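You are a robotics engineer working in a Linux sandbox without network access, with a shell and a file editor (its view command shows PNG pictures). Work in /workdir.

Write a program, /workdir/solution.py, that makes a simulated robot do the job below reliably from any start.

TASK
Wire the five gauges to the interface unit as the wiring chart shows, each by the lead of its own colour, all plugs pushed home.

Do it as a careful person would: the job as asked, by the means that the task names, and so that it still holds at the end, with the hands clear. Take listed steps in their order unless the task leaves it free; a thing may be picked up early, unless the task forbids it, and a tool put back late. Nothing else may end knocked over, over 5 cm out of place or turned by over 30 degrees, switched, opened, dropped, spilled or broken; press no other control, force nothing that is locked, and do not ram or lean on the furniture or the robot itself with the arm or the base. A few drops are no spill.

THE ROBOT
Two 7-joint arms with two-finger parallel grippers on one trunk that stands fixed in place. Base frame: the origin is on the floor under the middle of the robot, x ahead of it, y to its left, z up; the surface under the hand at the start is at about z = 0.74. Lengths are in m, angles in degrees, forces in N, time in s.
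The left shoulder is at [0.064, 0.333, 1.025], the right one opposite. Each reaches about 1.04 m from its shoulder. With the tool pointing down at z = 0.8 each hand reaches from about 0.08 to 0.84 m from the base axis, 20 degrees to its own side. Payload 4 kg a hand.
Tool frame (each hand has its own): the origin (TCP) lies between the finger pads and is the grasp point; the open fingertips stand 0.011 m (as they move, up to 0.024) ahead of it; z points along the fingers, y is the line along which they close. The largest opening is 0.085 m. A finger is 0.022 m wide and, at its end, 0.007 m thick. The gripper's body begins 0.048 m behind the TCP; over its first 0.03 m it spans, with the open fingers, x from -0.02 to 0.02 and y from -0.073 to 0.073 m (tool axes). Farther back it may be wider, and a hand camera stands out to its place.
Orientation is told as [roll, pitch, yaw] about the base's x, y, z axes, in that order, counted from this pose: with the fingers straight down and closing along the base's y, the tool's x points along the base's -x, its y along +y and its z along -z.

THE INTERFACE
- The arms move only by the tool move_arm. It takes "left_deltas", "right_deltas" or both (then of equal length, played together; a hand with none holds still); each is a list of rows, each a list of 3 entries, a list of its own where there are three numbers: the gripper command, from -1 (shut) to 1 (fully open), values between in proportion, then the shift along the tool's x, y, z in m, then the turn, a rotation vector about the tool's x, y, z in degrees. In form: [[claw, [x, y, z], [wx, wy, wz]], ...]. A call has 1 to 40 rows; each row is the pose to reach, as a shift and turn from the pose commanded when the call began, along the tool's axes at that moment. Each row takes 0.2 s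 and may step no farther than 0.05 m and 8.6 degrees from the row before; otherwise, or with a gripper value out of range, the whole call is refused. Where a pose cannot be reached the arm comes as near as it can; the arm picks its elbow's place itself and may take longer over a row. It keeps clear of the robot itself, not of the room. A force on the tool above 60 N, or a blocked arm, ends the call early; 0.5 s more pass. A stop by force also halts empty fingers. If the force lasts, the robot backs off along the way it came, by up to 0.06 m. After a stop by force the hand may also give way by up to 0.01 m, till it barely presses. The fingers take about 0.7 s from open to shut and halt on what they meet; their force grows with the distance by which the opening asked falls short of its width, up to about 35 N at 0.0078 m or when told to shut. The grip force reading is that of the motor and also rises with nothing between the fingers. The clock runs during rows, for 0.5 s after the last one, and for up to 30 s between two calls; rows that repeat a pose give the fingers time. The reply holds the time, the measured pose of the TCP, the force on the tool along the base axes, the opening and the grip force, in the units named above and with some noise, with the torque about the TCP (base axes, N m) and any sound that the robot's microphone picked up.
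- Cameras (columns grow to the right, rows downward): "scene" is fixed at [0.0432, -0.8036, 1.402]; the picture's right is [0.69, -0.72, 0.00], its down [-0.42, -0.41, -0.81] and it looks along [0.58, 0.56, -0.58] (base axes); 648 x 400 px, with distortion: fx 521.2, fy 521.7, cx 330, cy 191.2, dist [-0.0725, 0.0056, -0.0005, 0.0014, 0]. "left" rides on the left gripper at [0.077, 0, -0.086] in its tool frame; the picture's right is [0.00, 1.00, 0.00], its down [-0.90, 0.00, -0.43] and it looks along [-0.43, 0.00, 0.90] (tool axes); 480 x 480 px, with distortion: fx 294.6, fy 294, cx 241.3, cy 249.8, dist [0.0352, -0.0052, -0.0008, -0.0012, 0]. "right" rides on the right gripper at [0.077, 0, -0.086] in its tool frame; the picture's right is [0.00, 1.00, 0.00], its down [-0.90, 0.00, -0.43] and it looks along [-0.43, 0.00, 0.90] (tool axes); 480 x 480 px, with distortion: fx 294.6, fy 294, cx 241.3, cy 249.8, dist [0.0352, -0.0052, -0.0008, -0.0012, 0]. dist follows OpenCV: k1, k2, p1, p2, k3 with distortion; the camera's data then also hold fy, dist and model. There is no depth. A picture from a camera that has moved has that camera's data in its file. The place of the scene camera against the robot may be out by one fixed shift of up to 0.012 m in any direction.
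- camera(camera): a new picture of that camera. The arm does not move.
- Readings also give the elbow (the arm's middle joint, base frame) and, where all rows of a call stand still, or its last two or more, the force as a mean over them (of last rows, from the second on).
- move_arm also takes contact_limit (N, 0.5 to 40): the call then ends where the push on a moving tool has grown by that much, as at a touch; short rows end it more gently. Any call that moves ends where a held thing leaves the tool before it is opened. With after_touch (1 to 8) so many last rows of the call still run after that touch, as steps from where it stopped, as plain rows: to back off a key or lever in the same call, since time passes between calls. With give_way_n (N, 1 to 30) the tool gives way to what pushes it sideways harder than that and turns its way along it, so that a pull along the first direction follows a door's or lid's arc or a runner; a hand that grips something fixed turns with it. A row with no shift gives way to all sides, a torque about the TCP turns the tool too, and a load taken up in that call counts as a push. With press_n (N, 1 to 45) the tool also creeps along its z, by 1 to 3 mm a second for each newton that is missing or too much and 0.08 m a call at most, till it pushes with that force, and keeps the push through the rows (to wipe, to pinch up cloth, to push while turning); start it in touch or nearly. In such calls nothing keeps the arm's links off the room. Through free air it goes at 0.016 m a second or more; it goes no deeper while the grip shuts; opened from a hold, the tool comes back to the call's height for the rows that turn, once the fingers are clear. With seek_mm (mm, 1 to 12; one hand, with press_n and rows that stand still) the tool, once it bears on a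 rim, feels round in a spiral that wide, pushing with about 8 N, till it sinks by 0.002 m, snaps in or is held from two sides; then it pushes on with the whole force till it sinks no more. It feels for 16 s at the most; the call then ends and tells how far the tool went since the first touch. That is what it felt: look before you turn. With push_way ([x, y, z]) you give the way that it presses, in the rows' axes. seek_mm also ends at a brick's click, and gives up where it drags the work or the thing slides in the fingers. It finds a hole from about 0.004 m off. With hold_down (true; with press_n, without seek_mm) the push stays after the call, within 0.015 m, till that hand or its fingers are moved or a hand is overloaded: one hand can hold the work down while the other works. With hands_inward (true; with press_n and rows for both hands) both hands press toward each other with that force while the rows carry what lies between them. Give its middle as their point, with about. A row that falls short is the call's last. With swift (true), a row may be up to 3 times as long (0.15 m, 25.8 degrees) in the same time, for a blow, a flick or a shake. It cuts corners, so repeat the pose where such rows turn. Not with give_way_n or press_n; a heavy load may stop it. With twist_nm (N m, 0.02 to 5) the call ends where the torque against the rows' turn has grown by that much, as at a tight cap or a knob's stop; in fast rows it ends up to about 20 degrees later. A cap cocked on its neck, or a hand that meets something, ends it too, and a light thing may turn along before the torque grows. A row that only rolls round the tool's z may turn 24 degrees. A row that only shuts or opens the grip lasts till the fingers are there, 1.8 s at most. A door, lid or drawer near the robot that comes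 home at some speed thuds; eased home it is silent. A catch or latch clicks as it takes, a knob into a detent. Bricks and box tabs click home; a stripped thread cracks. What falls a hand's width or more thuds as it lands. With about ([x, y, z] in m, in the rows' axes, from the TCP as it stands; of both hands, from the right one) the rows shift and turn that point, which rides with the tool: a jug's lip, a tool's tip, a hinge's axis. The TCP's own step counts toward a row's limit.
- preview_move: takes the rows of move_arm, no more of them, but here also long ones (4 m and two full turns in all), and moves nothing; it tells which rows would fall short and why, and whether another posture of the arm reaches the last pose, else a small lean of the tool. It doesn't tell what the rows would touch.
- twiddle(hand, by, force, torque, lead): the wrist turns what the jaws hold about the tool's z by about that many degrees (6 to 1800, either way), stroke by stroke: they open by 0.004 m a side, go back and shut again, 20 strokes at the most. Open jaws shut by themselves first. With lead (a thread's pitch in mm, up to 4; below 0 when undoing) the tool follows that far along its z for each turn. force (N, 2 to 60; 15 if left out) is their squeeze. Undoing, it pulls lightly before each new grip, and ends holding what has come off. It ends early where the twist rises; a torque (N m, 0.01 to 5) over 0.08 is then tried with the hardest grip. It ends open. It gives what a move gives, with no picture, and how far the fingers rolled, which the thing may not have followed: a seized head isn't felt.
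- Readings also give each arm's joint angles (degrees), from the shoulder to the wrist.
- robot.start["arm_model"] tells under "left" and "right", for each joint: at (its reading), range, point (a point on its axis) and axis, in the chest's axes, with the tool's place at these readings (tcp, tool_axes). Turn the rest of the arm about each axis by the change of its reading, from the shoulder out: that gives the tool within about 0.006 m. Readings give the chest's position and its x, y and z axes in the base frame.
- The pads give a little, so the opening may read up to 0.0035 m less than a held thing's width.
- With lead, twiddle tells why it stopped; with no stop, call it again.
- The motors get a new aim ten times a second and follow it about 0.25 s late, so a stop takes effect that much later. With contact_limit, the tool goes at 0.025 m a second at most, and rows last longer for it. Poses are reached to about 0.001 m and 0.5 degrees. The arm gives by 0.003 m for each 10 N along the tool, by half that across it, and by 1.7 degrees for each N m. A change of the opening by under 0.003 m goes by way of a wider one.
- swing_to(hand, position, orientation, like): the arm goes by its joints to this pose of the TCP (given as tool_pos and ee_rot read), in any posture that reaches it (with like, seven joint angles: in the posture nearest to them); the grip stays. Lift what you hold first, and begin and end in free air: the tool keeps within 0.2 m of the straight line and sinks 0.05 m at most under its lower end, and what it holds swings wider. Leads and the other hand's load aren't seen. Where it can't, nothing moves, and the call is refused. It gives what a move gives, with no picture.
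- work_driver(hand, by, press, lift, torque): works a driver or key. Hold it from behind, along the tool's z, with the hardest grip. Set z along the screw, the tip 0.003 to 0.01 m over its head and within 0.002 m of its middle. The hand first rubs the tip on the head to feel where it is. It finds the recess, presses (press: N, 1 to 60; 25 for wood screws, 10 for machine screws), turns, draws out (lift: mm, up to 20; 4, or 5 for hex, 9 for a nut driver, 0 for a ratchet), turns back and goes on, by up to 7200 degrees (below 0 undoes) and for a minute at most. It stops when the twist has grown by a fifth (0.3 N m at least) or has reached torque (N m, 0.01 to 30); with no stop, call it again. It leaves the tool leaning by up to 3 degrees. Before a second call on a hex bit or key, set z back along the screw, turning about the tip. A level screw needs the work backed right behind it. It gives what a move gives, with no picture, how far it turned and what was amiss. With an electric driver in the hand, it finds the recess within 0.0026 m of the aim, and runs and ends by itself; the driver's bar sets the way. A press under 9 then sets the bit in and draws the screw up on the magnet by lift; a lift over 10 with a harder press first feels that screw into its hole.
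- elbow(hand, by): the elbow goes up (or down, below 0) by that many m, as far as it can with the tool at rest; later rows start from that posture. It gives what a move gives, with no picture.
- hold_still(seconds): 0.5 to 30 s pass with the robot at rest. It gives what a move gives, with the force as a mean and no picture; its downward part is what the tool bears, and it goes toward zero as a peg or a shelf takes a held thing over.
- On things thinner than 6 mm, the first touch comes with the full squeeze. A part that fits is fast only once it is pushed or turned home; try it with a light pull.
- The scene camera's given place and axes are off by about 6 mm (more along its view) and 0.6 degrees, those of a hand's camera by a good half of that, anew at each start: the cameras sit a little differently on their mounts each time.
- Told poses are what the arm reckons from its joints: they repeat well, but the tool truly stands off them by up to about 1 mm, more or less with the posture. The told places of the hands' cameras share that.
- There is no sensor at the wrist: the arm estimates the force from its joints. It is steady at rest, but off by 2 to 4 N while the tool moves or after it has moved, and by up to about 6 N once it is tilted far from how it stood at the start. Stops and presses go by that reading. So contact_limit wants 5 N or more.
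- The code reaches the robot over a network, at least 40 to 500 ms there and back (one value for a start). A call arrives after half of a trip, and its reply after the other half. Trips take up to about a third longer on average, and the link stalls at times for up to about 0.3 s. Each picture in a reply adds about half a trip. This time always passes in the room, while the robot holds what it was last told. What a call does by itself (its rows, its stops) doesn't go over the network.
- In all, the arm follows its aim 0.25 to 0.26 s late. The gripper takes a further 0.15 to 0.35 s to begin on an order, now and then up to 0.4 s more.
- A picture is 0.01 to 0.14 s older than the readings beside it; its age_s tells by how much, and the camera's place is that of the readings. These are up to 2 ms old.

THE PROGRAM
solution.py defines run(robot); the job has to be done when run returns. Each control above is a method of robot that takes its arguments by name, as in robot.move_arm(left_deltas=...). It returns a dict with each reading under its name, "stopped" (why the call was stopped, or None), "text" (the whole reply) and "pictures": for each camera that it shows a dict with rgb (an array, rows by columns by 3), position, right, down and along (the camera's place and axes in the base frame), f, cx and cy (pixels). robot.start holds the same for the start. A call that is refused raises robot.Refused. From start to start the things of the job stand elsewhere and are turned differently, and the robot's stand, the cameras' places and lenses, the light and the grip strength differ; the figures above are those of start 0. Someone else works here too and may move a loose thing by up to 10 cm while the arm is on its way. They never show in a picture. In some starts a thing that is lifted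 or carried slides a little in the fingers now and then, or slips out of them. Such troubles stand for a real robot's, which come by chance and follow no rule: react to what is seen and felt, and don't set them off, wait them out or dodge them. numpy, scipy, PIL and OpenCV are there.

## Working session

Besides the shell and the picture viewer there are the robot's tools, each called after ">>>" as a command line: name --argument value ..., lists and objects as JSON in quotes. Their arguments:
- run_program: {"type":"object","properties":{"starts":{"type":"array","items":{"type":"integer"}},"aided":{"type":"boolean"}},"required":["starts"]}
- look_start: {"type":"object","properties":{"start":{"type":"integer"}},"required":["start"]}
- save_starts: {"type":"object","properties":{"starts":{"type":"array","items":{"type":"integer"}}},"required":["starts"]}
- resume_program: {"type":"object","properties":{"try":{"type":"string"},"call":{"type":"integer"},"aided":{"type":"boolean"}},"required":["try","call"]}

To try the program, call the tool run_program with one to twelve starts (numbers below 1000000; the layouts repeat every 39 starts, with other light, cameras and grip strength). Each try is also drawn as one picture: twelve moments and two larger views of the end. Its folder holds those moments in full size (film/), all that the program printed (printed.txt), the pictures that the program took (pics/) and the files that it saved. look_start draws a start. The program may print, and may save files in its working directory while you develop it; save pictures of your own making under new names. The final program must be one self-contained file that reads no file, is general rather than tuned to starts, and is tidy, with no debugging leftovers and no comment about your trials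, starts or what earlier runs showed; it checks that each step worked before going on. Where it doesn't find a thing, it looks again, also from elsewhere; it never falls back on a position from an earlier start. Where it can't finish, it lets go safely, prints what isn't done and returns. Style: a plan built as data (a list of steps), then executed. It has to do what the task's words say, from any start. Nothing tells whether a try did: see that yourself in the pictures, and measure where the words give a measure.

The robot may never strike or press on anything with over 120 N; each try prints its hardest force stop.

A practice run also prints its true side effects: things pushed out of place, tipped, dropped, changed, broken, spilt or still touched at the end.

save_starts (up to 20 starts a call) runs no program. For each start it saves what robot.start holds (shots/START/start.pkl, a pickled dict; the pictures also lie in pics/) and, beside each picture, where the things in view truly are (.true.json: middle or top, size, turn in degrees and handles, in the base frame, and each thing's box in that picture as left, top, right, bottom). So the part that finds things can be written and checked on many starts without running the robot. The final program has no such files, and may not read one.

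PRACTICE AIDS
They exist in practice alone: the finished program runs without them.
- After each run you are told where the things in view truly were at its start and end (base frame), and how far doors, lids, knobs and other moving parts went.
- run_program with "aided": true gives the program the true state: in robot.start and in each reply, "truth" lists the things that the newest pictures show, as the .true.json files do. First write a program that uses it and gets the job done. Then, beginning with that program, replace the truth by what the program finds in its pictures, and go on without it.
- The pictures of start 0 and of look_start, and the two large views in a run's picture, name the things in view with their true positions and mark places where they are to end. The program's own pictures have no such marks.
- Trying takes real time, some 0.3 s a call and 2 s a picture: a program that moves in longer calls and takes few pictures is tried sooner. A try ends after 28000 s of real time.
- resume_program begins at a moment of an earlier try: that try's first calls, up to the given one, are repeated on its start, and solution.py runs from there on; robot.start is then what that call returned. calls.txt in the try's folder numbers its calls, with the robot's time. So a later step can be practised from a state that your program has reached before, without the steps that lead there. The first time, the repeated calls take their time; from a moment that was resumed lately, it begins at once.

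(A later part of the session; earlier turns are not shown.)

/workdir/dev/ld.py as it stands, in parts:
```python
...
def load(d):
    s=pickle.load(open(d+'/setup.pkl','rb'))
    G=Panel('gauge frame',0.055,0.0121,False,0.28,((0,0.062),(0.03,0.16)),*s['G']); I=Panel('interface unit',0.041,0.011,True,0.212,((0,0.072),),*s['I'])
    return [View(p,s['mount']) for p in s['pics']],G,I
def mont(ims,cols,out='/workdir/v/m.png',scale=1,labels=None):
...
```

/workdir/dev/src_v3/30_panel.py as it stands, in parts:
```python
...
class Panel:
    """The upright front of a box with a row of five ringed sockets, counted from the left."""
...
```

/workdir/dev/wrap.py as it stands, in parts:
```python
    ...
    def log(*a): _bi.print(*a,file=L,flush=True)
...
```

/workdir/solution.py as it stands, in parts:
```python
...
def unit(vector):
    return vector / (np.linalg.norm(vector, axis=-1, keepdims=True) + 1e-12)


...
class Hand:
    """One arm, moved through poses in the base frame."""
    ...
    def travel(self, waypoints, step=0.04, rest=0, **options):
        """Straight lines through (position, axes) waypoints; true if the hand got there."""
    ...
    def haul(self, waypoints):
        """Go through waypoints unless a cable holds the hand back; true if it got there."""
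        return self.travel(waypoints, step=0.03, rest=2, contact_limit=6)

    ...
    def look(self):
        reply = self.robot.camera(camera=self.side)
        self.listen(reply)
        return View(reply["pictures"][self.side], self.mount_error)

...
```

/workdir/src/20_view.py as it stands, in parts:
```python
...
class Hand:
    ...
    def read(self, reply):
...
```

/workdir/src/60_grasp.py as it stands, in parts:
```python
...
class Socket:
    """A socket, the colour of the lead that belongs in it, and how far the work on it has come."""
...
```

View /workdir/v/m.png

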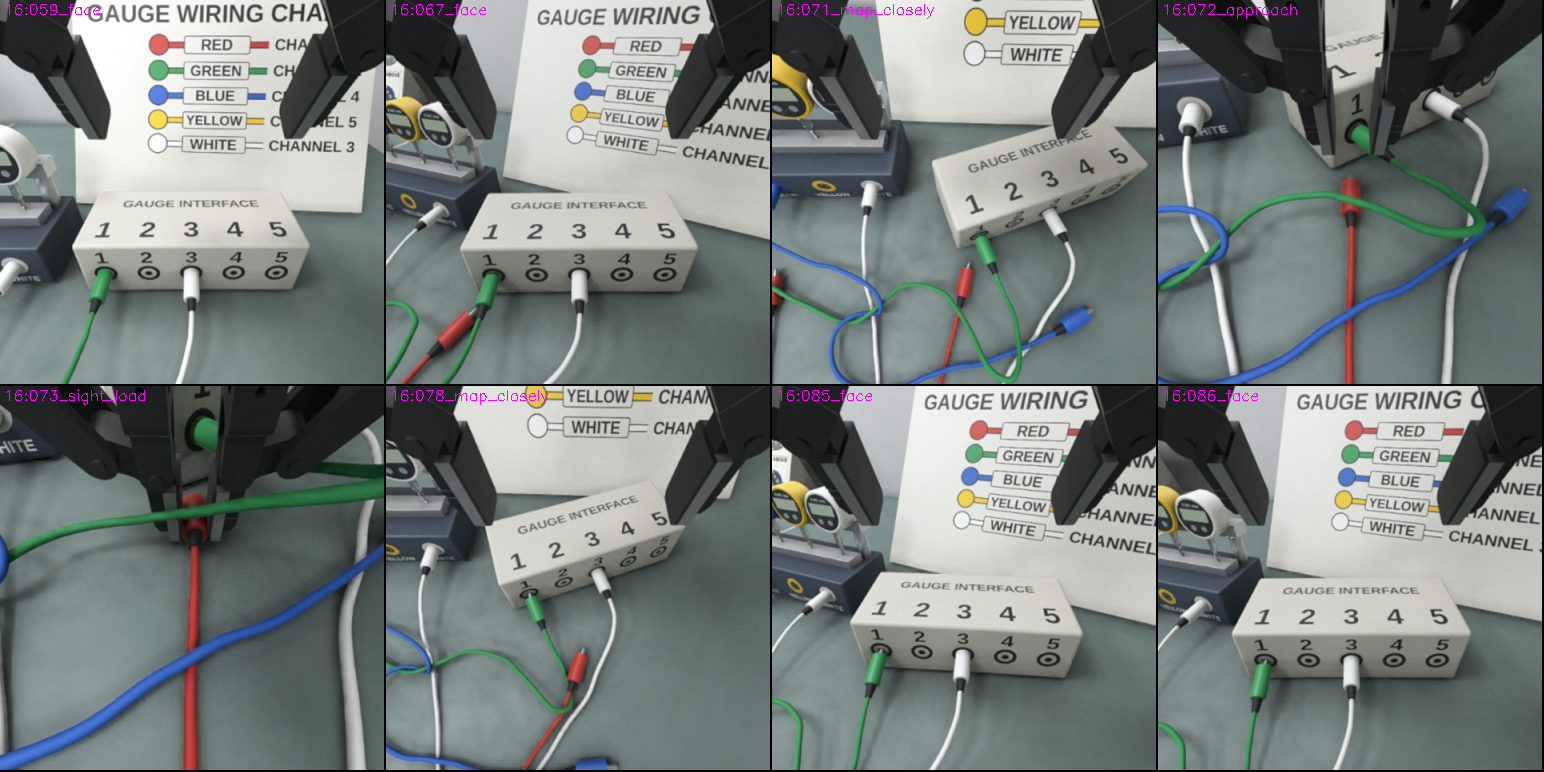

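```bash
cd /workdir && cat > dev/exp.py <<'E'

def run(robot):
    np.set_printoptions(precision=3,suppress=True)
    r=dict(robot.start); r['pictures']=robot.camera(camera='right')['pictures']; robot.camera(camera='scene')
    class P:
        start=r
        def __getattr__(s,n): return getattr(robot,n)
    h=Hand(P(),'right'); h.width=0.0243
    for k in range(5):
        pull=unit(h.force*(1,1,0))
        ok=h.haul([(h.aim+0.025*pull,h.aim_axes),([*(h.aim+0.025*pull)[:2],0.94],h.aim_axes)])
        print(ok,h.position,h.force,h.pops)
        h.look()
        if ok: break
E
cat src/*.py dev/exp.py > solution.py
```

```text
(no output)
```

>>> resume_program --try "021_start16" --call 226

```text
start 16: the program ran to its end; ended at 530 s after 4 calls; force stops 0; side effects: none; picture: runs/022_start16/film.png
truly, at the start (base frame, m): yellow lead middle [0.446, -0.049, 0.743]; yellow plug middle [0.587, -0.062, 0.747], turned -106.0 degrees; yellow plug middle [0.572, -0.112, 0.747], turned -106.0 degrees; red lead middle [0.379, -0.167, 0.743]; red plug middle [0.529, -0.181, 0.747], turned -101.0 degrees; red plug middle [0.495, -0.22, 0.747], turned -95.0 degrees; white lead middle [0.408, -0.252, 0.743]; white plug middle [0.538, -0.272, 0.747], turned -114.0 degrees; white plug middle [0.538, -0.326, 0.747], turned -109.0 degrees; green lead middle [0.437, -0.374, 0.743]; green plug middle [0.578, -0.369, 0.747], turned -98.0 degrees; green plug middle [0.57, -0.42, 0.747], turned -100.0 degrees; blue lead middle [0.485, -0.428, 0.743]; blue plug middle [0.612, -0.488, 0.747], turned -127.0 degrees; blue plug middle [0.583, -0.53, 0.747], turned -126.0 degrees; interface unit middle [0.698, -0.455, 0.776], turned -89.0 degrees
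truly, at the end (base frame, m): yellow lead middle [0.446, -0.049, 0.743]; yellow plug middle [0.587, -0.062, 0.747], turned -106.0 degrees; yellow plug middle [0.572, -0.112, 0.747], turned -106.0 degrees; red lead middle [0.426, -0.292, 0.743]; red plug middle [0.556, -0.192, 0.747], turned -77.0 degrees; red plug middle [0.561, -0.389, 0.747], turned -104.0 degrees; white lead middle [0.514, -0.364, 0.753]; white plug middle [0.65, -0.282, 0.774], turned -90.0 degrees; white plug middle [0.641, -0.457, 0.774], turned -89.0 degrees; green lead middle [0.546, -0.262, 0.764]; green plug middle [0.65, -0.117, 0.774], turned -89.0 degrees; green plug middle [0.637, -0.376, 0.775], turned -85.0 degrees; blue lead middle [0.513, -0.301, 0.754]; blue plug middle [0.65, -0.172, 0.774], turned -89.0 degrees; blue plug middle [0.538, -0.485, 0.747], turned -140.0 degrees; interface unit middle [0.697, -0.455, 0.776], turned -88.0 degrees
True [ 0.566 -0.376  0.94 ] [1.2 0.9 0. ] 0
```

```bash
cd /workdir && ls runs/022_start16/pics | tail -8; python3 - <<'E'
exec(open('dev/ld.py').read())
fs=sorted(glob.glob('runs/022_start16/pics/*.png'))[-3:]
ims=[np.array(Image.open(f).convert('RGB')) for f in fs]
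ims=[i[::-1,::-1] if i.shape[0]==480 else cv2.resize(i[120:360,250:490],None,fx=2,fy=2) for i in ims]
mont(ims,3,labels=[f[-14:] for f in fs])
E
```

```text
266_right.json
266_right.png
267_scene.json
267_scene.png
269_right.json
269_right.png
```

View /workdir/v/m.png

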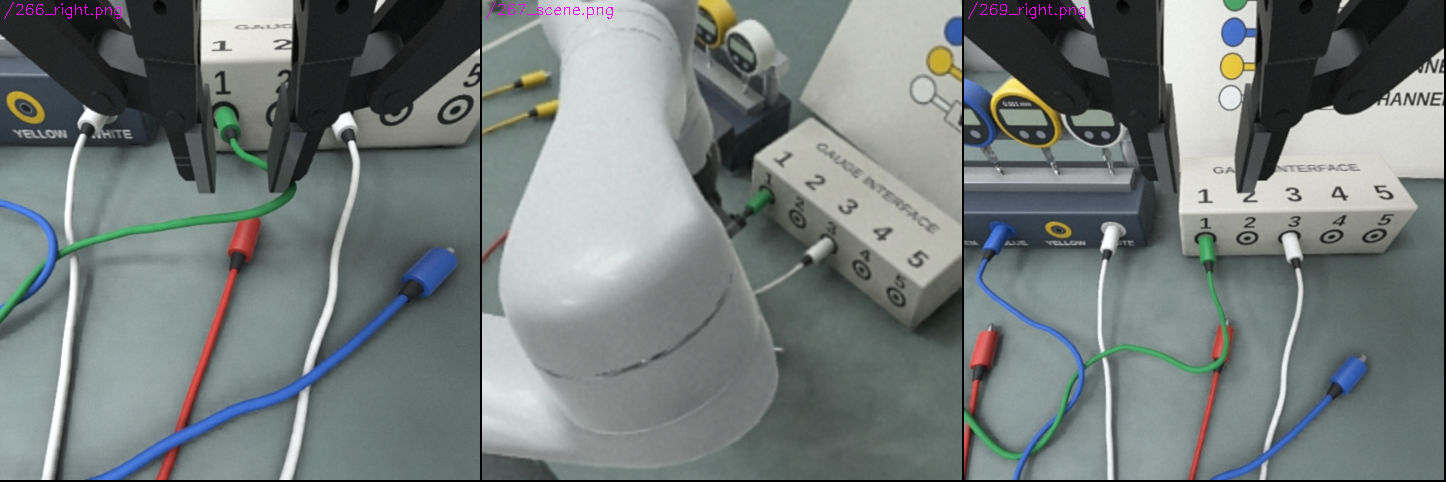

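```bash
cd /workdir && cat dev/t_insp.py; python3 - <<'E'
import re,glob,numpy as np,collections
allv=collections.defaultdict(list); dev=[]
for f in sorted(glob.glob('runs/01[79]_*/log.txt')+glob.glob('runs/02[01]_*/log.txt')):
    h=collections.defaultdict(list)
    for l in open(f):
        if '> inspect' in l:
            for k,v in re.findall(r'\((\w\w), (-?[\d.]+)\)',l): h[k].append(float(v))
    for k,v in h.items():
        allv[k]+=v; d=np.array(v)-np.median(v); dev+=list(np.array(v[1:])-v[0])
        if np.ptp(v)>1.0 or max(v)>0.1: print(f[5:16],k,v)
for k,v in sorted(allv.items()): print(k,np.percentile(v,[1,10,50,90,99]).round(1))
print(np.percentile(dev,[0.5,2,10,50,90,98,99.5]))
E
```

```text
exec(open('/workdir/dev/ld.py').read())
CH={0:['red','green','blue','yellow','white'],1:['green','red','white','blue','yellow']}
R=[]
for d in sorted(glob.glob('/workdir/runs/%s'%sys.argv[1])):
  for f in sorted(glob.glob(d+'/p*_face.pkl'))[:int(sys.argv[2])]:
    s=pic(f.split('/')[-2],int(f.split('/')[-1][1:4])); v=s['v']
    k=int(abs(v.position[1]-s['I'].middle[1])<abs(v.position[1]-s['G'].middle[1])); P=(s['G'],s['I'])[k]
    for i,c in enumerate(CH[k]):
        goal=Socket(c,P,i).goal
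        T=[t for t in s['truth'] if t['name']==c+' plug' and np.linalg.norm(t['centre']-goal.middle)<0.01]
        plug=fit_plug(v,replace(goal,middle=goal.middle-0.003*goal.axis),0.005,0.002,yaw=6)
        l,b,r=(np.median(v.at(plug.middle+patch((-0.021,-0.019,-0.017),side,plug.yaw)).max(-1)) for side in ((0.008,0.011),(-0.002,0,0.002),(-0.008,-0.011)))
        off=np.arange(-0.002,0.0021,0.001); ce=(P.hole(i)+off[:,None,None]*P.right+off[:,None]*UP).reshape(-1,3)
        R.append((k,bool(T),c,plug.score,0,ring_contrast(v,P,ce,0.25)[0].max(),ring_contrast(v,P,ce,0.0)[0].max(),1e3*(goal.middle-plug.middle)@goal.axis,s['name']))
for k in (0,1):
  for t in (False,True):
    for c in (CH[k] if t else [None]):
      x=np.array([r[3:8] for r in R if r[:2]==(k,t) and c in (None,r[2])])
      if len(x): print(k,t,c,len(x),*['%s %.2f..%.2f'%(n,a,b) for n,a,b in zip(('score','seam','ring25','ring0','out'),x.min(0),x.max(0))])
017_start1/ rG [0.4, 0.6, 0.1, 0.2, -0.0, 0.2, 0.1]
017_start1/ yG [-2.3, -1.9, -1.1]
017_start10 wI [0.0, 0.2, 0.3, 0.5, 0.4, 0.2, 0.7]
017_start10 yG [-1.7, -0.6, -0.7, -0.8, -0.5]
017_start10 bI [-0.2, 0.2]
017_start11 bG [2.5, 2.7, 2.7, 2.8, 3.0, -0.7, -0.5, -0.5, -0.6, -0.5, -0.6, -0.6, -0.5, -0.5, -0.5, -0.5]
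017_start11 gG [-2.1, -1.9, -1.1, -1.1, -1.0, -0.7, -0.7, -0.8, -0.6, -0.6, -0.4, -0.7]
017_start15 gG [1.0, 0.9, 0.7, 1.1, 0.9, 0.7, 0.8, 1.0]
017_start15 yG [0.2, -0.3, -0.7, -0.3, 0.0]
017_start16 yG [-1.9, -1.0, -1.8, -0.7, -0.6, -1.7, -0.7]
017_start17 gI [-1.7, -2.2, -1.3, -1.5, -1.6, -0.8, -0.8, -1.2, -0.7, -1.6, -1.0, -3.0, -1.4, -1.0]
017_start17 wG [-1.1, -1.1, -1.2, -1.2, -1.2, -1.2, 1.7, 1.7, 1.3, 1.2, 1.1, 1.0, 1.1]
017_start17 rI [-1.5, -1.7, -2.4, -1.6, -1.3, -1.5, -1.1, -1.9, -1.3, -2.7, -1.7, -1.2]
017_start17 gG [-0.8, -0.9, -0.9, -0.8, -0.6, -0.9, -1.0, 0.6, 0.8, 0.4]
017_start17 bI [-1.0, -1.5, -0.8, -1.6, -1.1, -0.5, -1.3, -0.8]
017_start17 yG [-1.7, -1.6, -0.4, 0.1, -0.3]
017_start18 gI [-0.9, -0.7, -0.9, -0.8, -0.7, -0.8, -1.1, -0.8, -1.0, 0.2, -0.2]
017_start18 wI [-0.8, -0.9, -1.0, -0.9, -1.0, -1.1, -0.9, -1.1, 0.0, -0.3]
017_start18 rI [-0.9, -1.0, -0.8, -0.8, -1.2, -0.8, -1.1, -0.1, -0.4]
017_start18 yG [-1.7, -1.7, -0.8, -0.7, -1.7, 0.2, 0.0]
017_start18 bI [0.2, -0.2, 1.1, 0.7]
017_start18 yI [-1.1, 2.4, 2.2]
017_start2/ gG [-1.4, -2.1, -2.2, -1.4, -1.0, -0.9, -1.0, -0.8]
017_start2/ rG [0.5, 0.4, 0.1, 0.3, 0.6, 0.3, 0.2]
017_start4/ gI [-0.5, -0.8, -0.4, -0.4, -0.3, -0.4, -0.3, -0.5, 0.2, 0.6, 0.6, 0.9, 1.1, 1.0, 1.0, -0.1, 0.3, 0.0]
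017_start4/ wI [-1.0, -0.7, -0.3, -0.4, -0.4, -0.2, -0.2, 0.0, -0.4, -0.2, -0.4, -0.4, -0.4, 0.5]
017_start4/ gG [-0.6, -0.5, -0.7, -0.3, 0.0, 0.0, 0.3, 0.3, -0.1, 0.3, -0.2, 0.3, 0.0, 0.2, 0.9, 0.4, 0.7, 0.7, 0.3, 0.5]
017_start4/ rI [0.5, 0.6, 0.6, 0.0, 0.2, 0.2, 0.3, 0.1, 0.1, 0.5, 0.6, 1.4, 1.3, 1.5, 1.8, 0.7, 1.0, 0.8]
017_start4/ wG [-1.2, -1.2, -0.9, -0.9, -1.1, -0.7, -0.6, 0.5, 0.2, 0.9, 0.2, 0.8, 1.0, 0.3, 0.1, 0.2]
017_start4/ yG [-1.2, -1.3, -1.1, -1.0, -1.8, -0.4, 0.3, 0.4, 0.2, -1.8, -0.6, -1.0, -2.0]
017_start4/ bI [0.8, 0.5, 0.9, 1.6, 2.7, 3.4, 0.9, 0.6, 0.6, 0.1, 0.2, 0.3]
017_start4/ yI [2.8, -0.3, -0.3]
017_start6/ yG [-2.2, -2.1, -1.2]
017_start7/ wG [-0.6, -1.2, -0.8, -0.9, -0.7, -0.5, -0.0, -0.4]
017_start7/ yG [-1.5, -0.6, -0.3, -0.2, 0.1, -1.0, 0.1]
017_start7/ rG [-0.8, -1.0, -0.4, -0.3, 0.1, 0.0]
019_start4/ yG [-1.3, -0.9, -1.3, -0.6, -0.8, -1.2, -1.1, -0.9, -0.6, -1.0, -0.3, -0.2, -0.8, -0.6, -1.0, -0.1, -1.1, -0.1]
019_start4/ bI [-1.2, -0.7, -0.8, -1.6, -1.1, -1.2, -0.9, -0.9, -0.8, -0.8, -0.8, -0.7, -0.5, -0.9, -0.8, -1.0, -0.9]
019_start4/ yI [-1.0, -1.1, -1.6, -1.1, -1.2, -0.9, -1.0, -0.7, -0.6, -0.6, -0.4, -0.4, -0.7, -0.6, -0.8, -0.6]
019_start4/ rG [-1.2, -0.2, -0.6, -0.2, -0.6, -0.6, -0.8, -0.3, -0.2, 0.2, 0.3, -0.1, 0.2, -0.1, 0.0]
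019_start4/ wI [2.4, -0.8, -0.6]
020_start11 rG [-1.7, -1.6, -1.2, -0.4, -0.6, -0.7, -0.7, -0.8, -0.7]
020_start11 gI [-0.6, -0.2, -1.6, -1.6, -1.3]
020_start13 bG [0.7, 0.4, 0.5, 0.5, 0.0, 0.4, 0.0, 0.5, -0.1, -0.1, 0.2, -0.3, -0.0, -0.2]
020_start13 wI [-0.4, 2.0, 2.0, 2.2, 2.1, 1.7, 1.5, 1.6, 1.4, 1.9, 1.3, 1.3, 1.2]
020_start13 yG [0.2, 0.5, 0.2, 0.6, 0.1, 0.2, 0.4, 0.1, 0.2, -0.1]
020_start16 yG [-1.9, -1.8, -1.7, -0.7, -0.6, -0.6, -1.3, -1.8, -1.5, -1.6, -0.6, -1.3, -1.3, -0.4, -0.6, -0.3, -0.5, -0.2, -0.1, -0.2, -0.3]
020_start16 rG [-0.9, -0.6, -0.6, -0.6, -0.4, -0.2, -0.1, 0.9, 0.8, 1.2, 1.9, 2.2, 3.4, 0.4, 0.1, -0.1, 0.0, 0.0, -0.2, -0.3]
020_start17 wI [-0.7, 1.1, 1.0, 0.9, 0.7, 1.0, 0.7, 0.9, 1.0, 1.4]
020_start17 rI [0.3, 0.4, -0.1, 0.4, 0.2, 0.4, 0.6, 0.8]
020_start17 yI [0.5, 1.2]
020_start18 gI [-1.0, -0.5, -0.5, -0.5, -0.2, 0.0, -0.1, 0.1, 0.6, 0.1, 0.1]
020_start18 wI [0.0, -0.1, -0.3, -0.1, -0.2, 0.0, 0.2, -0.1, -0.1, 0.0]
020_start18 gG [0.6, 0.5, 0.1, 0.6, 0.8, 0.9, 0.9, 0.9]
020_start19 rG [-0.7, -0.3, -0.3, -0.6, -0.5, -0.5, 0.0, -0.8, -0.4, -0.3, 0.0, -0.1, 0.3, 0.0, -0.2, -0.1, -0.2]
020_start19 yG [-1.8, -0.8, -1.4, -0.8, 0.9, 0.5, -0.1, 0.1, 0.4, 0.6, 0.5, 0.9, 0.3, 2.0, 1.6, 1.4]
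020_start19 bG [-0.9, -0.6, -1.0, -0.3, -0.9, -0.8, -0.4, 2.1, 1.9, 2.4, 1.8, 1.8, 1.7, 1.8]
020_start19 gG [0.8, -1.6, -1.1, -0.9, -0.6, -0.6, -0.3, -0.4, -0.5, -0.4, -0.4]
020_start20 gI [-1.6, -1.2, -1.0, -1.1, -0.3, -0.6, 1.7, -0.3, -0.3, -0.5, -0.2, -0.3, -0.7, -0.4]
020_start21 wI [1.5, 0.3, 0.2, 0.3, 0.6, 0.2, 0.1, 0.5, 0.8]
020_start21 gI [0.2, -0.1, 0.1, 0.2, 0.0, -0.3, -0.1, 0.3]
020_start21 yG [-2.3, -1.9, -0.8, -2.2, -0.7, -1.0]
020_start21 bG [0.2]
021_start13 gG [2.0, 1.5, 1.6, 1.5, 1.7, 1.4]
021_start13 rG [-0.3, 0.5, 0.4, 0.5, 0.9]
021_start13 bG [0.6, 0.3, 0.5, 0.3]
021_start16 gI [-1.2, -1.2, -1.1, -1.1, 1.8, 0.0, 7.9, 8.3, 7.4, 7.4, 7.1, 7.5, 7.2]
021_start19 rG [-2.3, -1.4, -1.1, -1.3, -1.0, -1.2, -0.9, -1.0, -1.0, -1.0, -0.9, -0.7, -0.8]
021_start19 yG [-1.6, -1.8, -1.7, -1.6, -1.8, -0.6, -1.3, -0.6, -0.8, -0.7, -0.8, -0.5]
021_start20 rG [-1.8, -1.9, -1.7, -0.9, -1.2, -1.2, -0.7, -0.7, -0.8]
021_start20 gG [-1.6, -0.9, -0.7, -1.1, -1.0, -0.6, -0.5, -0.8]
021_start22 gG [1.5, 1.3, 1.0, 0.9, 1.1, 0.9, 1.3, 1.0, 1.0, 1.0, 1.1]
021_start23 wG [0.8, 0.5, 0.5, 1.1, 1.1, 1.0, 0.5, 0.9, 0.8, 1.8, 1.4]
021_start23 gG [0.3, 0.8, 0.5, 0.5, 0.7, 0.7, 0.7]
021_start23 yG [0.7, 0.1, 0.9, 0.7, 0.8]
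021_start23 rG [1.4, 1.3, 1.5, 1.5]
021_start23 bG [2.0, 2.0, 1.7]
bG [-1.5 -1.1 -0.6  0.6  2.7]
bI [-1.9 -1.2 -0.7  0.2  2.2]
gG [-2.1 -1.3 -0.6  0.9  1.6]
gI [-1.7 -1.2 -0.7  0.1  7.5]
rG [-2.3 -1.2 -0.5  0.4  2. ]
rI [-1.8 -1.2 -0.9  0.1  1.4]
wG [-2.  -1.6 -1.2  0.3  1.6]
wI [-1.6 -1.4 -0.9  0.7  2.1]
yG [-2.2 -1.8 -0.8  0.3  1.4]
yI [-2.2 -1.4 -0.9 -0.4  2.4]
[-3.     -1.     -0.3     0.1     1.1     2.4     3.7235]
```

```bash
cd /workdir && cat > dev/t_out.py <<'E'
exec(open('/workdir/dev/ld.py').read())
import re,collections
CH={0:['red','green','blue','yellow','white'],1:['green','red','white','blue','yellow']}
R=[]
for d in sorted(sum((glob.glob('/workdir/runs/%s'%a) for a in sys.argv[1:]),[])):
  H=collections.defaultdict(list)
  for f in sorted(glob.glob(d+'/p*_face.pkl')):
    s=pickle.load(open(f,'rb'))
    if not s['truth']: continue
    P=[Panel('g',0.055,0.0121,False,0.28,(),*s['panels'][0]),Panel('i',0.041,0.011,True,0.212,(),*s['panels'][1])]
    y=s['pose'][0][1]; k=int(abs(y-P[1].middle[1])<abs(y-P[0].middle[1]))
    if k==1: continue   # interface pose is up to date at the gauge picture
    for k in (0,1):
      for i,c in enumerate(CH[k]):
        goal=Socket(c,P[k],i).goal
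        T=[t for t in s['truth'] if t['name']==c+' plug' and np.linalg.norm(t['centre']-goal.middle)<0.012]
        if T: H[c[0]+'GI'[k]].append(round(1e3*(goal.middle-T[0]['centre'])@goal.axis,1))
  print(d.split('/')[-1],' '.join('%s %.1f>%.1f'%(k,v[0],v[-1]) for k,v in sorted(H.items(),key=lambda x:x[0][::-1])))
E
python3 dev/t_out.py '017*' '02[01]*'
```

```text
017_start1 bG -0.3>-0.3 gG -0.4>-0.4 rG -0.5>-0.5 wG -0.1>-0.1 yG -0.2>-0.2 bI -0.2>-0.2 gI 0.3>-0.7 rI -0.2>-0.2 wI -0.7>-0.7 yI -0.7>-0.7
017_start10 bG -1.5>-1.5 gG -1.0>-1.0 rG -1.4>-1.4 wG -0.7>-0.7 yG -1.1>-1.1 bI 0.8>0.8 gI -0.7>-0.7 rI 0.8>0.8 wI 1.3>0.3 yI -0.8>-0.8
017_start11 bG 3.7>-0.3 gG 0.7>0.7 rG 0.8>0.8 wG 0.7>0.7 yG -0.3>-0.3 bI -0.2>-0.2 gI 0.9>0.9 rI -0.1>-0.1 wI -0.2>-0.2 yI -0.2>-0.2
017_start13 
017_start15 bG -1.0>-1.0 gG 1.2>1.2 rG -0.5>-0.5 wG -0.5>-0.5 yG -0.3>-0.3 bI 0.3>0.3 gI 0.0>0.0 rI 0.1>0.1 wI 0.2>0.2 yI -0.6>-0.6
017_start16 bG -1.8>-1.8 gG -0.8>-0.8 rG -1.9>-1.9 wG -1.6>-1.6 yG -1.7>-1.7 bI -1.8>-1.8 gI -1.5>-2.5 rI -2.0>-2.0 wI -2.4>-1.4 yI -2.2>-2.2
017_start17 bG -1.5>-0.2 gG -1.6>0.8 rG -1.7>0.9 wG -1.3>0.7 yG -1.4>-0.2 bI -1.7>-1.7 gI -3.0>-1.9 rI -1.5>-1.5 wI -2.1>-2.1 yI -0.4>-0.4
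017_start18 bG -0.2>-0.2 gG -0.3>-0.3 rG -0.3>-0.3 wG -0.2>-0.2 yG -0.2>0.8 bI 0.9>1.1 gI -0.1>-0.0 rI -0.1>0.3 wI -0.1>0.7 yI -0.1>2.4
017_start2 bG 0.0>0.0 gG -0.7>-0.7 rG -0.5>-0.4 wG -0.5>-0.5 yG -0.2>-0.2 bI -0.5>-0.5 gI -0.2>-0.2 rI 0.0>0.0 wI -0.7>-0.7 yI -0.3>-0.3
017_start4 bG -0.7>-0.7 gG -1.0>-1.0 rG -1.4>-1.4 wG -1.0>0.0 yG -0.3>-0.3 bI 0.2>-0.2 gI -0.9>-0.9 rI 1.4>0.5 wI -0.2>-0.7 yI 3.6>-0.8
017_start6 bG -1.1>-1.1 gG -1.0>-1.0 rG -0.8>-0.9 wG -0.3>-0.3 yG -1.2>-1.2 bI 0.2>0.2 gI -0.7>-0.7 rI -0.8>-0.8 wI -0.8>-0.8 yI -0.9>-0.9
017_start7 bG -0.6>-0.6 gG -0.5>-0.5 rG -0.4>-0.4 wG -0.7>-0.7 yG -0.7>-0.7 bI 0.1>-0.9 gI -1.8>-1.8 rI -0.8>-0.8 wI -1.9>-1.9 yI -1.9>-1.9
020_start11 bG -0.4>-0.4 gG -0.5>-0.5 rG 0.5>0.5 wG -0.4>-0.4 yG -0.4>-0.4 bI -0.3>0.3 gI 1.5>0.6 rI -0.2>-0.6 wI -0.3>-0.6 yI -0.3>-0.8
020_start13 bG 0.6>0.6 gG 0.5>0.5 rG 0.4>0.4 wG 0.7>0.7 yG 0.6>0.6 bI 0.6>-0.4 gI 0.2>0.2 rI 1.0>-0.0 wI 0.8>1.8 yI 0.3>0.3
020_start16 bG -1.7>-1.7 gG -1.8>-1.8 rG -1.9>-1.9 wG -1.5>-1.5 yG -1.6>-1.6 bI -1.7>-1.7 gI -1.5>-1.4 rI -1.9>-1.9 wI -2.3>-2.3 yI -1.2>-1.2
020_start17 bG -1.2>-1.2 gG -1.3>-1.3 rG -1.4>-1.4 wG -1.0>-1.0 yG -1.1>-1.1 bI -0.5>1.5 gI -0.8>1.1 rI 0.6>2.6 wI -1.0>2.0 yI 0.9>3.0
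020_start18 bG -0.2>-0.2 gG 0.8>0.8 rG -0.2>-0.2 wG -0.2>-0.2 yG -0.2>-0.2 bI -0.2>-0.2 gI -0.1>1.9 rI -0.1>-0.1 wI 0.9>0.9 yI -0.2>-0.2
020_start19 bG 0.7>2.7 gG 2.4>0.3 rG 0.0>-0.0 wG 0.4>0.4 yG 0.0>2.0 bI -0.3>-0.3 gI -0.3>-0.3 rI -0.3>-0.3 wI 0.7>0.7 yI -0.3>0.7
020_start20 bG -0.8>-0.8 gG -0.7>-0.7 rG -0.6>-0.6 wG -0.9>-0.9 yG -0.8>-0.8 bI -0.8>-0.8 gI -1.4>0.6 rI -1.5>-1.5 wI -1.7>-1.7 yI -1.9>-1.9
020_start21 bG -0.5>-0.5 gG -2.1>-2.1 rG -2.6>-2.6 wG -1.5>-1.5 yG -2.0>-2.0 bI -1.3>-1.3 gI -0.3>-0.3 rI -1.3>-1.3 wI 1.1>-0.3 yI -1.2>-1.2
021_start13 bG 0.6>0.6 gG 1.5>1.5 rG 1.5>1.5 wG 0.7>0.7 yG 0.6>0.6 bI 1.5>1.5 gI 0.1>0.1 rI -0.1>-0.1 wI 0.7>0.7 yI 0.3>0.3
021_start16 bG -1.7>-1.7 gG -1.8>-1.8 rG -1.8>-1.8 wG -1.5>-1.5 yG -1.6>-1.6 bI -1.9>-1.9 gI -1.4>3.8 rI -1.3>-1.3 wI -2.3>-1.9 yI -1.6>-1.6
021_start19 bG -0.2>-0.2 gG 0.5>0.5 rG 0.2>0.1 wG -0.5>-0.5 yG 0.2>0.2 bI -0.4>-0.4 gI 0.7>0.7 rI -0.3>-0.3 wI -0.3>-0.3 yI -0.4>-0.4
021_start20 bG -0.8>-0.8 gG -0.8>-0.8 rG -0.9>-0.9 wG -0.6>-0.6 yG -0.7>-0.7 bI -1.5>-1.5 gI -0.4>-0.4 rI -1.4>-1.4 wI -0.4>-1.4 yI -1.5>-1.5
021_start22 bG 0.0>0.0 gG 1.0>1.0 rG -0.1>-0.1 wG 0.1>0.1 yG 0.1>0.1 bI 1.4>1.4 gI 0.3>0.3 rI -0.4>-0.4 wI 0.0>-0.0 yI -0.2>-0.2
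021_start23 bG 1.8>3.0 gG 1.8>3.2 rG 1.9>3.4 wG 1.7>2.7 yG 1.7>2.9 bI 0.2>0.2 gI 0.4>0.4 rI 0.3>0.3 wI 0.2>0.2 yI 1.1>1.1
```

```bash
cd /workdir && awk '/^== take bG/,/> inspect.*bG/' runs/021_start23/log.txt | cut -c1-200 | sed 's/ J .*//' | tail -32; grep -h pop runs/01*/log.txt | head -3 | cut -c1-250
```

```text
#259 approach t=543.5 [0.6135, -0.5074, 0.8268] [-0.2, -15.0, 19.6] F [0.5, -2.3, 0.6] o 0.0242  
#260 PIC 80 approach 
      TRUE blue plug [0.62, -0.505, 0.747] 19.0 90 in hand [14.   0.4 78.9]
  > fit_plug blue[ 0.6214 -0.5053  0.7462] y19.1 p0.0 s0.39
#261 close_on t=545.2 [0.6139, -0.5077, 0.8177] [0.1, -14.8, 18.9] F [0.8, -0.5, 0.6] o 0.0242  
#262 close_on t=549.5 [0.614, -0.5081, 0.767] [0.1, -14.8, 19.0] F [2.2, -0.8, 0.8] o 0.0242  
#263 close_on t=551.0 [0.6142, -0.5082, 0.7673] [-0.2, -15.0, 19.1] F [2.7, -2.9, 1.3] o 0.014  
#264 PIC 81 sight_load 
      TRUE blue plug [0.621, -0.506, 0.747] 19.0 90 in hand [-1.6 -0.1 21.5]
  > fit_plug blue[ 0.6213 -0.5058  0.7462] y19.0 p0.0 s0.38
  > sight_load (array([-2.1,  0.1, 22.5]), 15.0)
#265 carry t=569.6 [0.6647, -0.2145, 0.8352] [0.0, -14.9, -0.1] F [2.2, -2.1, 0.7] o 0.014  
#266 PIC 82 sight_load 
      TRUE blue plug [0.671, -0.214, 0.815] 0.0 90 in hand [-0.9  0.5 21.1]
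  > fit_plug blue[ 0.6724 -0.2146  0.8139] y-0.1 p0.5 s0.41
  > sight_load (array([-1.9, -0.1, 22.4]), 14.4)
#267 insert t=572.1 [0.6684, -0.2141, 0.7949] [0.3, -14.4, -0.1] F [2.0, -2.0, -0.2] o 0.014  
#268 push t=574.6 [0.6814, -0.2142, 0.7953] [-0.2, -14.2, 0.1] F [-5.7, -1.7, 2.3] o 0.014  
#269 push t=576.0 [0.6825, -0.2143, 0.7946] [-0.2, -13.9, 0.0] F [-8.6, -1.9, 3.1] o 0.014  
#270 push t=577.2 [0.6864, -0.2143, 0.7945] [-0.2, -13.9, 0.0] F [-8.5, -1.9, 1.8] o 0.014  snap
#271 push t=578.2 [0.6863, -0.2144, 0.7943] [0.0, -14.3, 0.1] F [-0.9, 0.4, -1.5] o 0.014  
  > push True
#272 let_go t=579.5 [0.687, -0.2146, 0.795] [0.0, -14.3, 0.1] F [1.5, -1.5, 0.3] o 0.0238  
#273 rise t=586.6 [0.6769, -0.2142, 0.9399] [0.0, -14.3, 0.1] F [1.2, -2.6, -0.3] o 0.0238  
#274 face t=589.0 [0.6808, -0.4903, 0.9428] [-0.1, -29.9, -1.4] F [1.5, -2.1, 1.1] o 0.085  
#275 PIC 83 face 
  > follow_panel 0.00014923146582368485
  > inspect ([(rI, -0.4), (gI, -0.8), (wI, -0.9)], array([ 0.7112, -0.4909,  0.7732]), -1.5, 8, 0)
#276 face t=593.6 [0.6786, -0.2137, 0.9423] [-0.2, -29.8, 0.1] F [0.8, -2.6, 1.5] o 0.085  
#277 PIC 84 face 
  > follow_panel 0.00042555431259516663
  > inspect ([(rG, 1.3), (gG, 0.7), (bG, 2.0), (yG, 0.9), (wG, 0.8)], array([ 0.7088, -0.2141,  0.7735]), -0.0, 8, 0)
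#283 set_aside t=443.1 [0.6405, -0.3313, 0.7885] [-0.1, -14.8, -47.1] F [-0.5, 1.2, 2.1] o 0.0032  pop J -12 52 -32 87 -128 -49 -91
#267 rise t=418.5 [0.5186, -0.3593, 0.9391] [0.0, -15.1, 1.4] F [0.5, -0.6, 0.8] o 0.0129  pop, pop J -47 30 -61 108 -141 -47 -30
#279 set_aside t=440.6 [0.6126, -0.4392, 0.7747] [0.2, -15.1, -0.4] F [2.1, -1.1, -0.8] o 0.0023  pop J -39 54 -43 97 -122 -36 -34
```

```bash
cd /workdir && cat > dev/exp.py <<'E'

def run(robot):
    np.set_printoptions(precision=3,suppress=True)
    r=dict(robot.start); r['pictures']=robot.camera(camera='right')['pictures']
    class P:
        start=r
        def __getattr__(s,n): return getattr(robot,n)
    h=Hand(P(),'right'); h.width=0
    out=[]
    def go(d):
        s,p=h.snaps,h.pops
        h.travel([(h.aim+(d,0,0),h.aim_axes)],rest=1,touching=True)
        out.append('%.1f:%.1f%s'%(h.position[0]*1e3-680,-h.force[0],'SNAP'*(h.snaps>s)+'POP'*(h.pops>p)))
    go(0.007)
    while h.force[0]>-20 and len(out)<50: go(0.001)
    out.append('|')
    while h.position[0]>0.674 and len(out)<100: go(-0.001)
    print(*out)
E
cat src/*.py dev/exp.py > solution.py
```

```text
(no output)
```

>>> resume_program --try "021_start23" --call 267

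```text
start 23: the program ran to its end; ended at 635 s after 57 calls; force stops 0; side effects: wg blue lead a is still touched; picture: runs/023_start23/film.png
truly, at the start (base frame, m): yellow lead middle [0.442, -0.207, 0.743]; yellow plug middle [0.57, -0.147, 0.747], turned -75.0 degrees; yellow plug middle [0.583, -0.197, 0.747], turned -75.0 degrees; red lead middle [0.525, -0.264, 0.743]; red plug middle [0.659, -0.221, 0.747], turned -83.0 degrees; red plug middle [0.665, -0.273, 0.747], turned -83.0 degrees; white lead middle [0.41, -0.449, 0.742]; white plug middle [0.543, -0.401, 0.747], turned -84.0 degrees; white plug middle [0.551, -0.452, 0.747], turned -85.0 degrees; green lead middle [0.48, -0.456, 0.743]; green plug middle [0.616, -0.412, 0.747], turned -83.0 degrees; green plug middle [0.619, -0.464, 0.747], turned -81.0 degrees; blue lead middle [0.498, -0.574, 0.743]; blue plug middle [0.62, -0.505, 0.747], turned -71.0 degrees; blue plug middle [0.637, -0.554, 0.747], turned -71.0 degrees; white lamp module middle [0.679, 0.035, 0.75], turned 90.0 degrees
truly, at the end (base frame, m): yellow lead middle [0.527, -0.278, 0.749]; yellow plug middle [0.575, -0.139, 0.747], turned -46.0 degrees; yellow plug middle [0.693, -0.269, 0.774], turned -90.0 degrees; red lead middle [0.591, -0.279, 0.756]; red plug middle [0.693, -0.104, 0.774], turned -89.0 degrees; red plug middle [0.698, -0.449, 0.773], turned -93.0 degrees; white lead middle [0.563, -0.4, 0.751]; white plug middle [0.693, -0.324, 0.774], turned -90.0 degrees; white plug middle [0.697, -0.49, 0.774], turned -92.0 degrees; green lead middle [0.592, -0.287, 0.765]; green plug middle [0.699, -0.408, 0.774], turned -92.0 degrees; green plug middle [0.693, -0.159, 0.774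], turned -90.0 degrees; blue lead middle [0.548, -0.353, 0.754]; blue plug middle [0.675, -0.214, 0.775], turned -90.0 degrees; blue plug middle [0.634, -0.547, 0.747], turned -139.0 degrees; gauge frame middle [0.749, -0.214, 0.819], turned -90.0 degrees
-4.5:-1.4 -3.2:-1.8 -2.5:-1.7 -1.5:0.1 -0.9:0.5 -0.7:1.0 0.0:1.6 0.2:2.4 1.4:3.4 1.8:5.1 2.3:6.9 2.5:7.4 3.1:9.1 3.3:9.7 6.4:6.6SNAP 6.4:6.6 6.9:8.4 6.9:10.1 7.4:12.6 7.7:14.2 7.8:14.9 8.8:16.2 9.3:16.3 10.5:16.4 11.0:16.9 11.3:19.0 11.3:20.3 | 11.3:19.4 11.3:17.5 11.2:14.6 11.2:12.8 11.1:9.3 11.1:7.9 11.1:6.1 11.0:4.9 11.0:1.9 10.9:0.4 10.8:-2.2 10.8:-4.7 10.7:-4.6 10.7:-6.5 10.6:-9.7 10.6:-11.0 9.0:-10.8 8.2:-10.6 7.2:-10.1 3.0:-2.0POP 1.0:-2.4 -0.2:-2.7 -1.5:-2.2 -2.1:-1.5 -2.6:-0.9 -3.6:-0.8 -4.9:-0.7 -5.7:-0.5 -7.0:-0.8
```

```bash
cd /workdir && python3 - <<'E'
import re,glob,numpy as np,collections
for f in sorted(glob.glob('runs/01[79]_*/log.txt')+glob.glob('runs/02[01]_*/log.txt')):
    h=collections.defaultdict(list)
    for l in open(f):
        if '> inspect' in l:
            x=[(k,float(v)) for k,v in re.findall(r'\((\w\w), (-?[\d.]+)\)',l)]
            if not x: continue
            v=[v for k,v in x]; ref=np.median(v) if len(v)>2 else 2
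            for k,v in x: h[k].append(round(v-ref,1))
    print(f[5:16],*['%s max%.1f last%.1f'%(k,max(v),v[-1]) for k,v in h.items() if max(v)>0.8],sep=' | ')
E
cat src/50_plug.py | sed -n 1,95p; grep -n "def follow_panel" -A42 src/30_panel.py
```

```text
017_start1/ | rG max1.5 last1.2
017_start10
017_start11 | bG max3.2 last0.0
017_start13
017_start15 | gG max1.9 last1.9 | yG max0.9 last0.9
017_start16
017_start17 | wG max2.2 last1.4
017_start18 | bI max1.0 last0.9 | yI max2.4 last2.4
017_start2/ | rG max1.3 last0.6
017_start4/ | gG max0.9 last0.3 | bI max2.1 last0.0 | yI max2.4 last-0.6
017_start6/
017_start7/ | wG max1.0 last0.0 | rG max1.1 last0.4
019_start4/ | wI max3.0 last0.0
020_start11
020_start13 | wI max2.2 last2.2 | yG max1.1 last0.7
020_start16 | rG max3.9 last0.6
020_start17 | wI max1.5 last0.6
020_start18 | gI max1.2 last1.1 | wI max1.0 last1.0 | gG max1.6 last1.6
020_start19 | yG max1.6 last1.6 | bG max2.0 last2.0
020_start20 | gI max2.7 last0.8
020_start21 | wI max1.1 last1.1 | bG max1.2 last1.2
021_start13 | gG max1.8 last1.1
021_start16 | gI max8.6 last8.6 | bG max0.9 last0.6
021_start19 | gI max0.9 last0.6
021_start20
021_start22 | gG max1.7 last1.5
021_start23 | bG max1.1 last0.3
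# ---------------------------------------------------------------- plugs

@dataclass
class Plug:
    colour: str
    middle: np.ndarray
    yaw: float
    pitch: float = 0.0
    score: float = 0.0
    clutter: float = 0.0   # about how many other cables pass near it

    @property
    def axis(self):
        return bearing(self.yaw, self.pitch)

    def apart(self, other):
        return np.linalg.norm(self.middle - other.middle)


def patch(along, across, yaw):
    """Level offsets of a grid of points laid along a heading, or along each of several."""
    along, across = (grid.reshape(-1, 1) for grid in np.meshgrid(along, across))
    yaw = np.asarray(yaw, float)[..., None]
    return along * bearing(yaw) + across * bearing(yaw + 90)


class BenchMap:
    """What one picture shows on the bench before the boxes, as layers with a cell for each millimetre."""

    def __init__(self, view, bench, panels, middle, reach):
        self.view = view
        steps = np.arange(-reach, reach, 0.001)
        self.origin = np.array([middle[0] - reach, middle[1] - reach, bench + BODY_RADIUS])
        self.points = np.stack(np.meshgrid(middle[0] + steps, middle[1] + steps, self.origin[2:],
                                           indexing="ij"), -1)[:, :, 0]
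        rgb = view.clear_at(self.points)
        on_bench = self.points + (self.points - view.position) * BODY_RADIUS / (view.position[2] - self.origin[2])
        self.seen = np.isfinite(rgb[..., 0]) & ~np.any([panel.hides(on_bench, view.position) for panel in panels], 0)
        nearest_seen = ndimage.distance_transform_edt(~self.seen, return_distances=False, return_indices=True)
        rgb = np.nan_to_num(rgb[tuple(nearest_seen)]).clip(1, 255)
        ground = cv2.medianBlur(rgb.astype(np.uint8), 71).astype(np.float32)
        for _ in range(2):
            light = (rgb / ground).mean(-1)
            bare = self.seen & (hue_misfit(rgb / ground, "white") < 0.04) & (light > 0.7) & (light < 1.15)
            weight = bare[..., None] * np.ones(3, np.float32)
            ground = (cv2.blur(rgb * weight, (45, 45)) + 0.01 * ground) / (cv2.blur(weight, (45, 45)) + 0.01)
        balanced = rgb / ground
        misfits = np.array([hue_misfit(balanced, name) for name in COLOURS])
        nearest, lit = misfits.argmin(0), self.seen & (balanced.max(-1) > 0.45)
        self.layers = {name: (nearest == number) & lit for number, name in enumerate(COLOURS)}
        headroom = np.clip(255 - ground.min(-1), 20, 0.55 * ground.min(-1))
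        self.layers["white"] &= rgb.min(-1) - ground.min(-1) > 0.4 * headroom
        self.layers["lead"] = np.any(list(self.layers.values()), 0)
        self.layers["dark"] = self.seen & (balanced.max(-1) < 0.65) & ~self.layers["lead"]
        self.layers["seen"] = self.seen
        self.plugs = {colour: self.find_plugs(colour) for colour in COLOURS}

    def share(self, layer, points):
        """The share of each set of points that lies in a layer."""
        cells = np.rint((points[..., :2] - self.origin[:2]) / 0.001).astype(int)
        inside = np.all((cells >= 0) & (cells < len(self.seen)), -1)
        cells = cells * inside[..., None]
        return (self.layers[layer][cells[..., 0], cells[..., 1]] * inside).mean(-1)

    def find_plugs(self, colour):
        """Plugs lying here, perhaps under other leads: a coloured body, a dark boot and a cable in one line."""
        own, covered = self.layers[colour], self.layers["lead"] & ~self.layers[colour]
        self.layers["body"] = own + 0.7 * covered
        self.layers["boot"] = self.layers["dark"] + 0.5 * covered + 0.2 * own
        thick = cv2.blur(own.astype(np.float32), (13, 13)) > 0.35
        booted = cv2.dilate(cv2.erode(self.layers["dark"].astype(np.uint8), np.ones((2, 2))), np.ones((41, 41)))
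        solid = cv2.blur(self.layers["lead"].astype(np.float32), (11, 11)) > 0.8
        places = self.points[::2, ::2][(thick & solid & (booted > 0))[::2, ::2]]
        yaws = np.arange(-180, 180, 6)

        def share(layer, along, across):
            return np.array([self.share(layer, places[:, None] + patch(along, across, yaw) / 1000) for yaw in yaws])

        body = share("body", np.linspace(-12, 12, 7), (-5, 0, 5))
        body *= np.minimum(share(colour, np.linspace(-12, 12, 7), (-5, 0, 5)) / 0.5, 1)
        boot = share("boot", (-21, -19, -17), (-2, 0, 2))
        cable = np.max([share("body", (-36, -32, -28), side) for side in (-1.5, 0, 1.5)], 0)
        spill = share(colour, (-10, 0, 10), (-10, 10)) + share(colour, (-20, 20), (-6, 6))
        score = body * (0.3 + 0.5 * boot + 0.2 * cable) - 0.15 * spill
        found = []
        for cell in np.argsort(-score.max(0)):
            best = score[:, cell].argmax()
            if score[best, cell] > 0.5 and all(np.linalg.norm(places[cell] - plug.middle) > 0.013 for plug in found):
                found.append(Plug(colour, places[cell], float(yaws[best]), score=score[best, cell]))
        for plug in found:
            cable = self.cable(plug)[:14]
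            plug.score *= 0.4 + 0.6 * (self.share("body", cable) + 0.07) / (self.share("seen", cable) + 0.1)
        return sorted((plug for plug in found if plug.score > 0.52), key=lambda plug: -plug.score)

    def cable(self, plug):
184:def follow_panel(view, panel, marks):
185-    """Place the panel where its marks are seen now; gives how far it has moved, or None if it is not seen."""
186-    def likeness(box, margin=0.0):
187-        return cv2.matchTemplate(marks_on_top(view, box, margin), marks, cv2.TM_CCOEFF_NORMED)
188-
189-    turns = np.arange(-30, 31, 2)
190-    scores = np.array([likeness(panel.moved(0, 0, turn), 0.12) for turn in turns])
191-    turn, along, across = np.unravel_index(scores.argmax(), scores.shape)
192-    rough = panel.moved(0, 0, turns[turn]).moved(across / 1000 - 0.12, along / 1000 - 0.12, 0)
193-    fit = optimize.minimize(lambda change: -likeness(rough.moved(*change)).max(), np.zeros(3), method="Nelder-Mead",
194-                            options={"initial_simplex": np.eye(4, 3) * (0.001, 0.001, 1), "maxfev": 120})
195-    if -fit.fun < 0.5:
196-        return None
197-    found = rough.moved(*fit.x)
198-    moved = np.abs(found.top() - panel.top()).max()
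199-    if moved > 0.0012:
200-        panel.middle, panel.yaw = found.middle, found.yaw
201-    return moved
202-
203-
```

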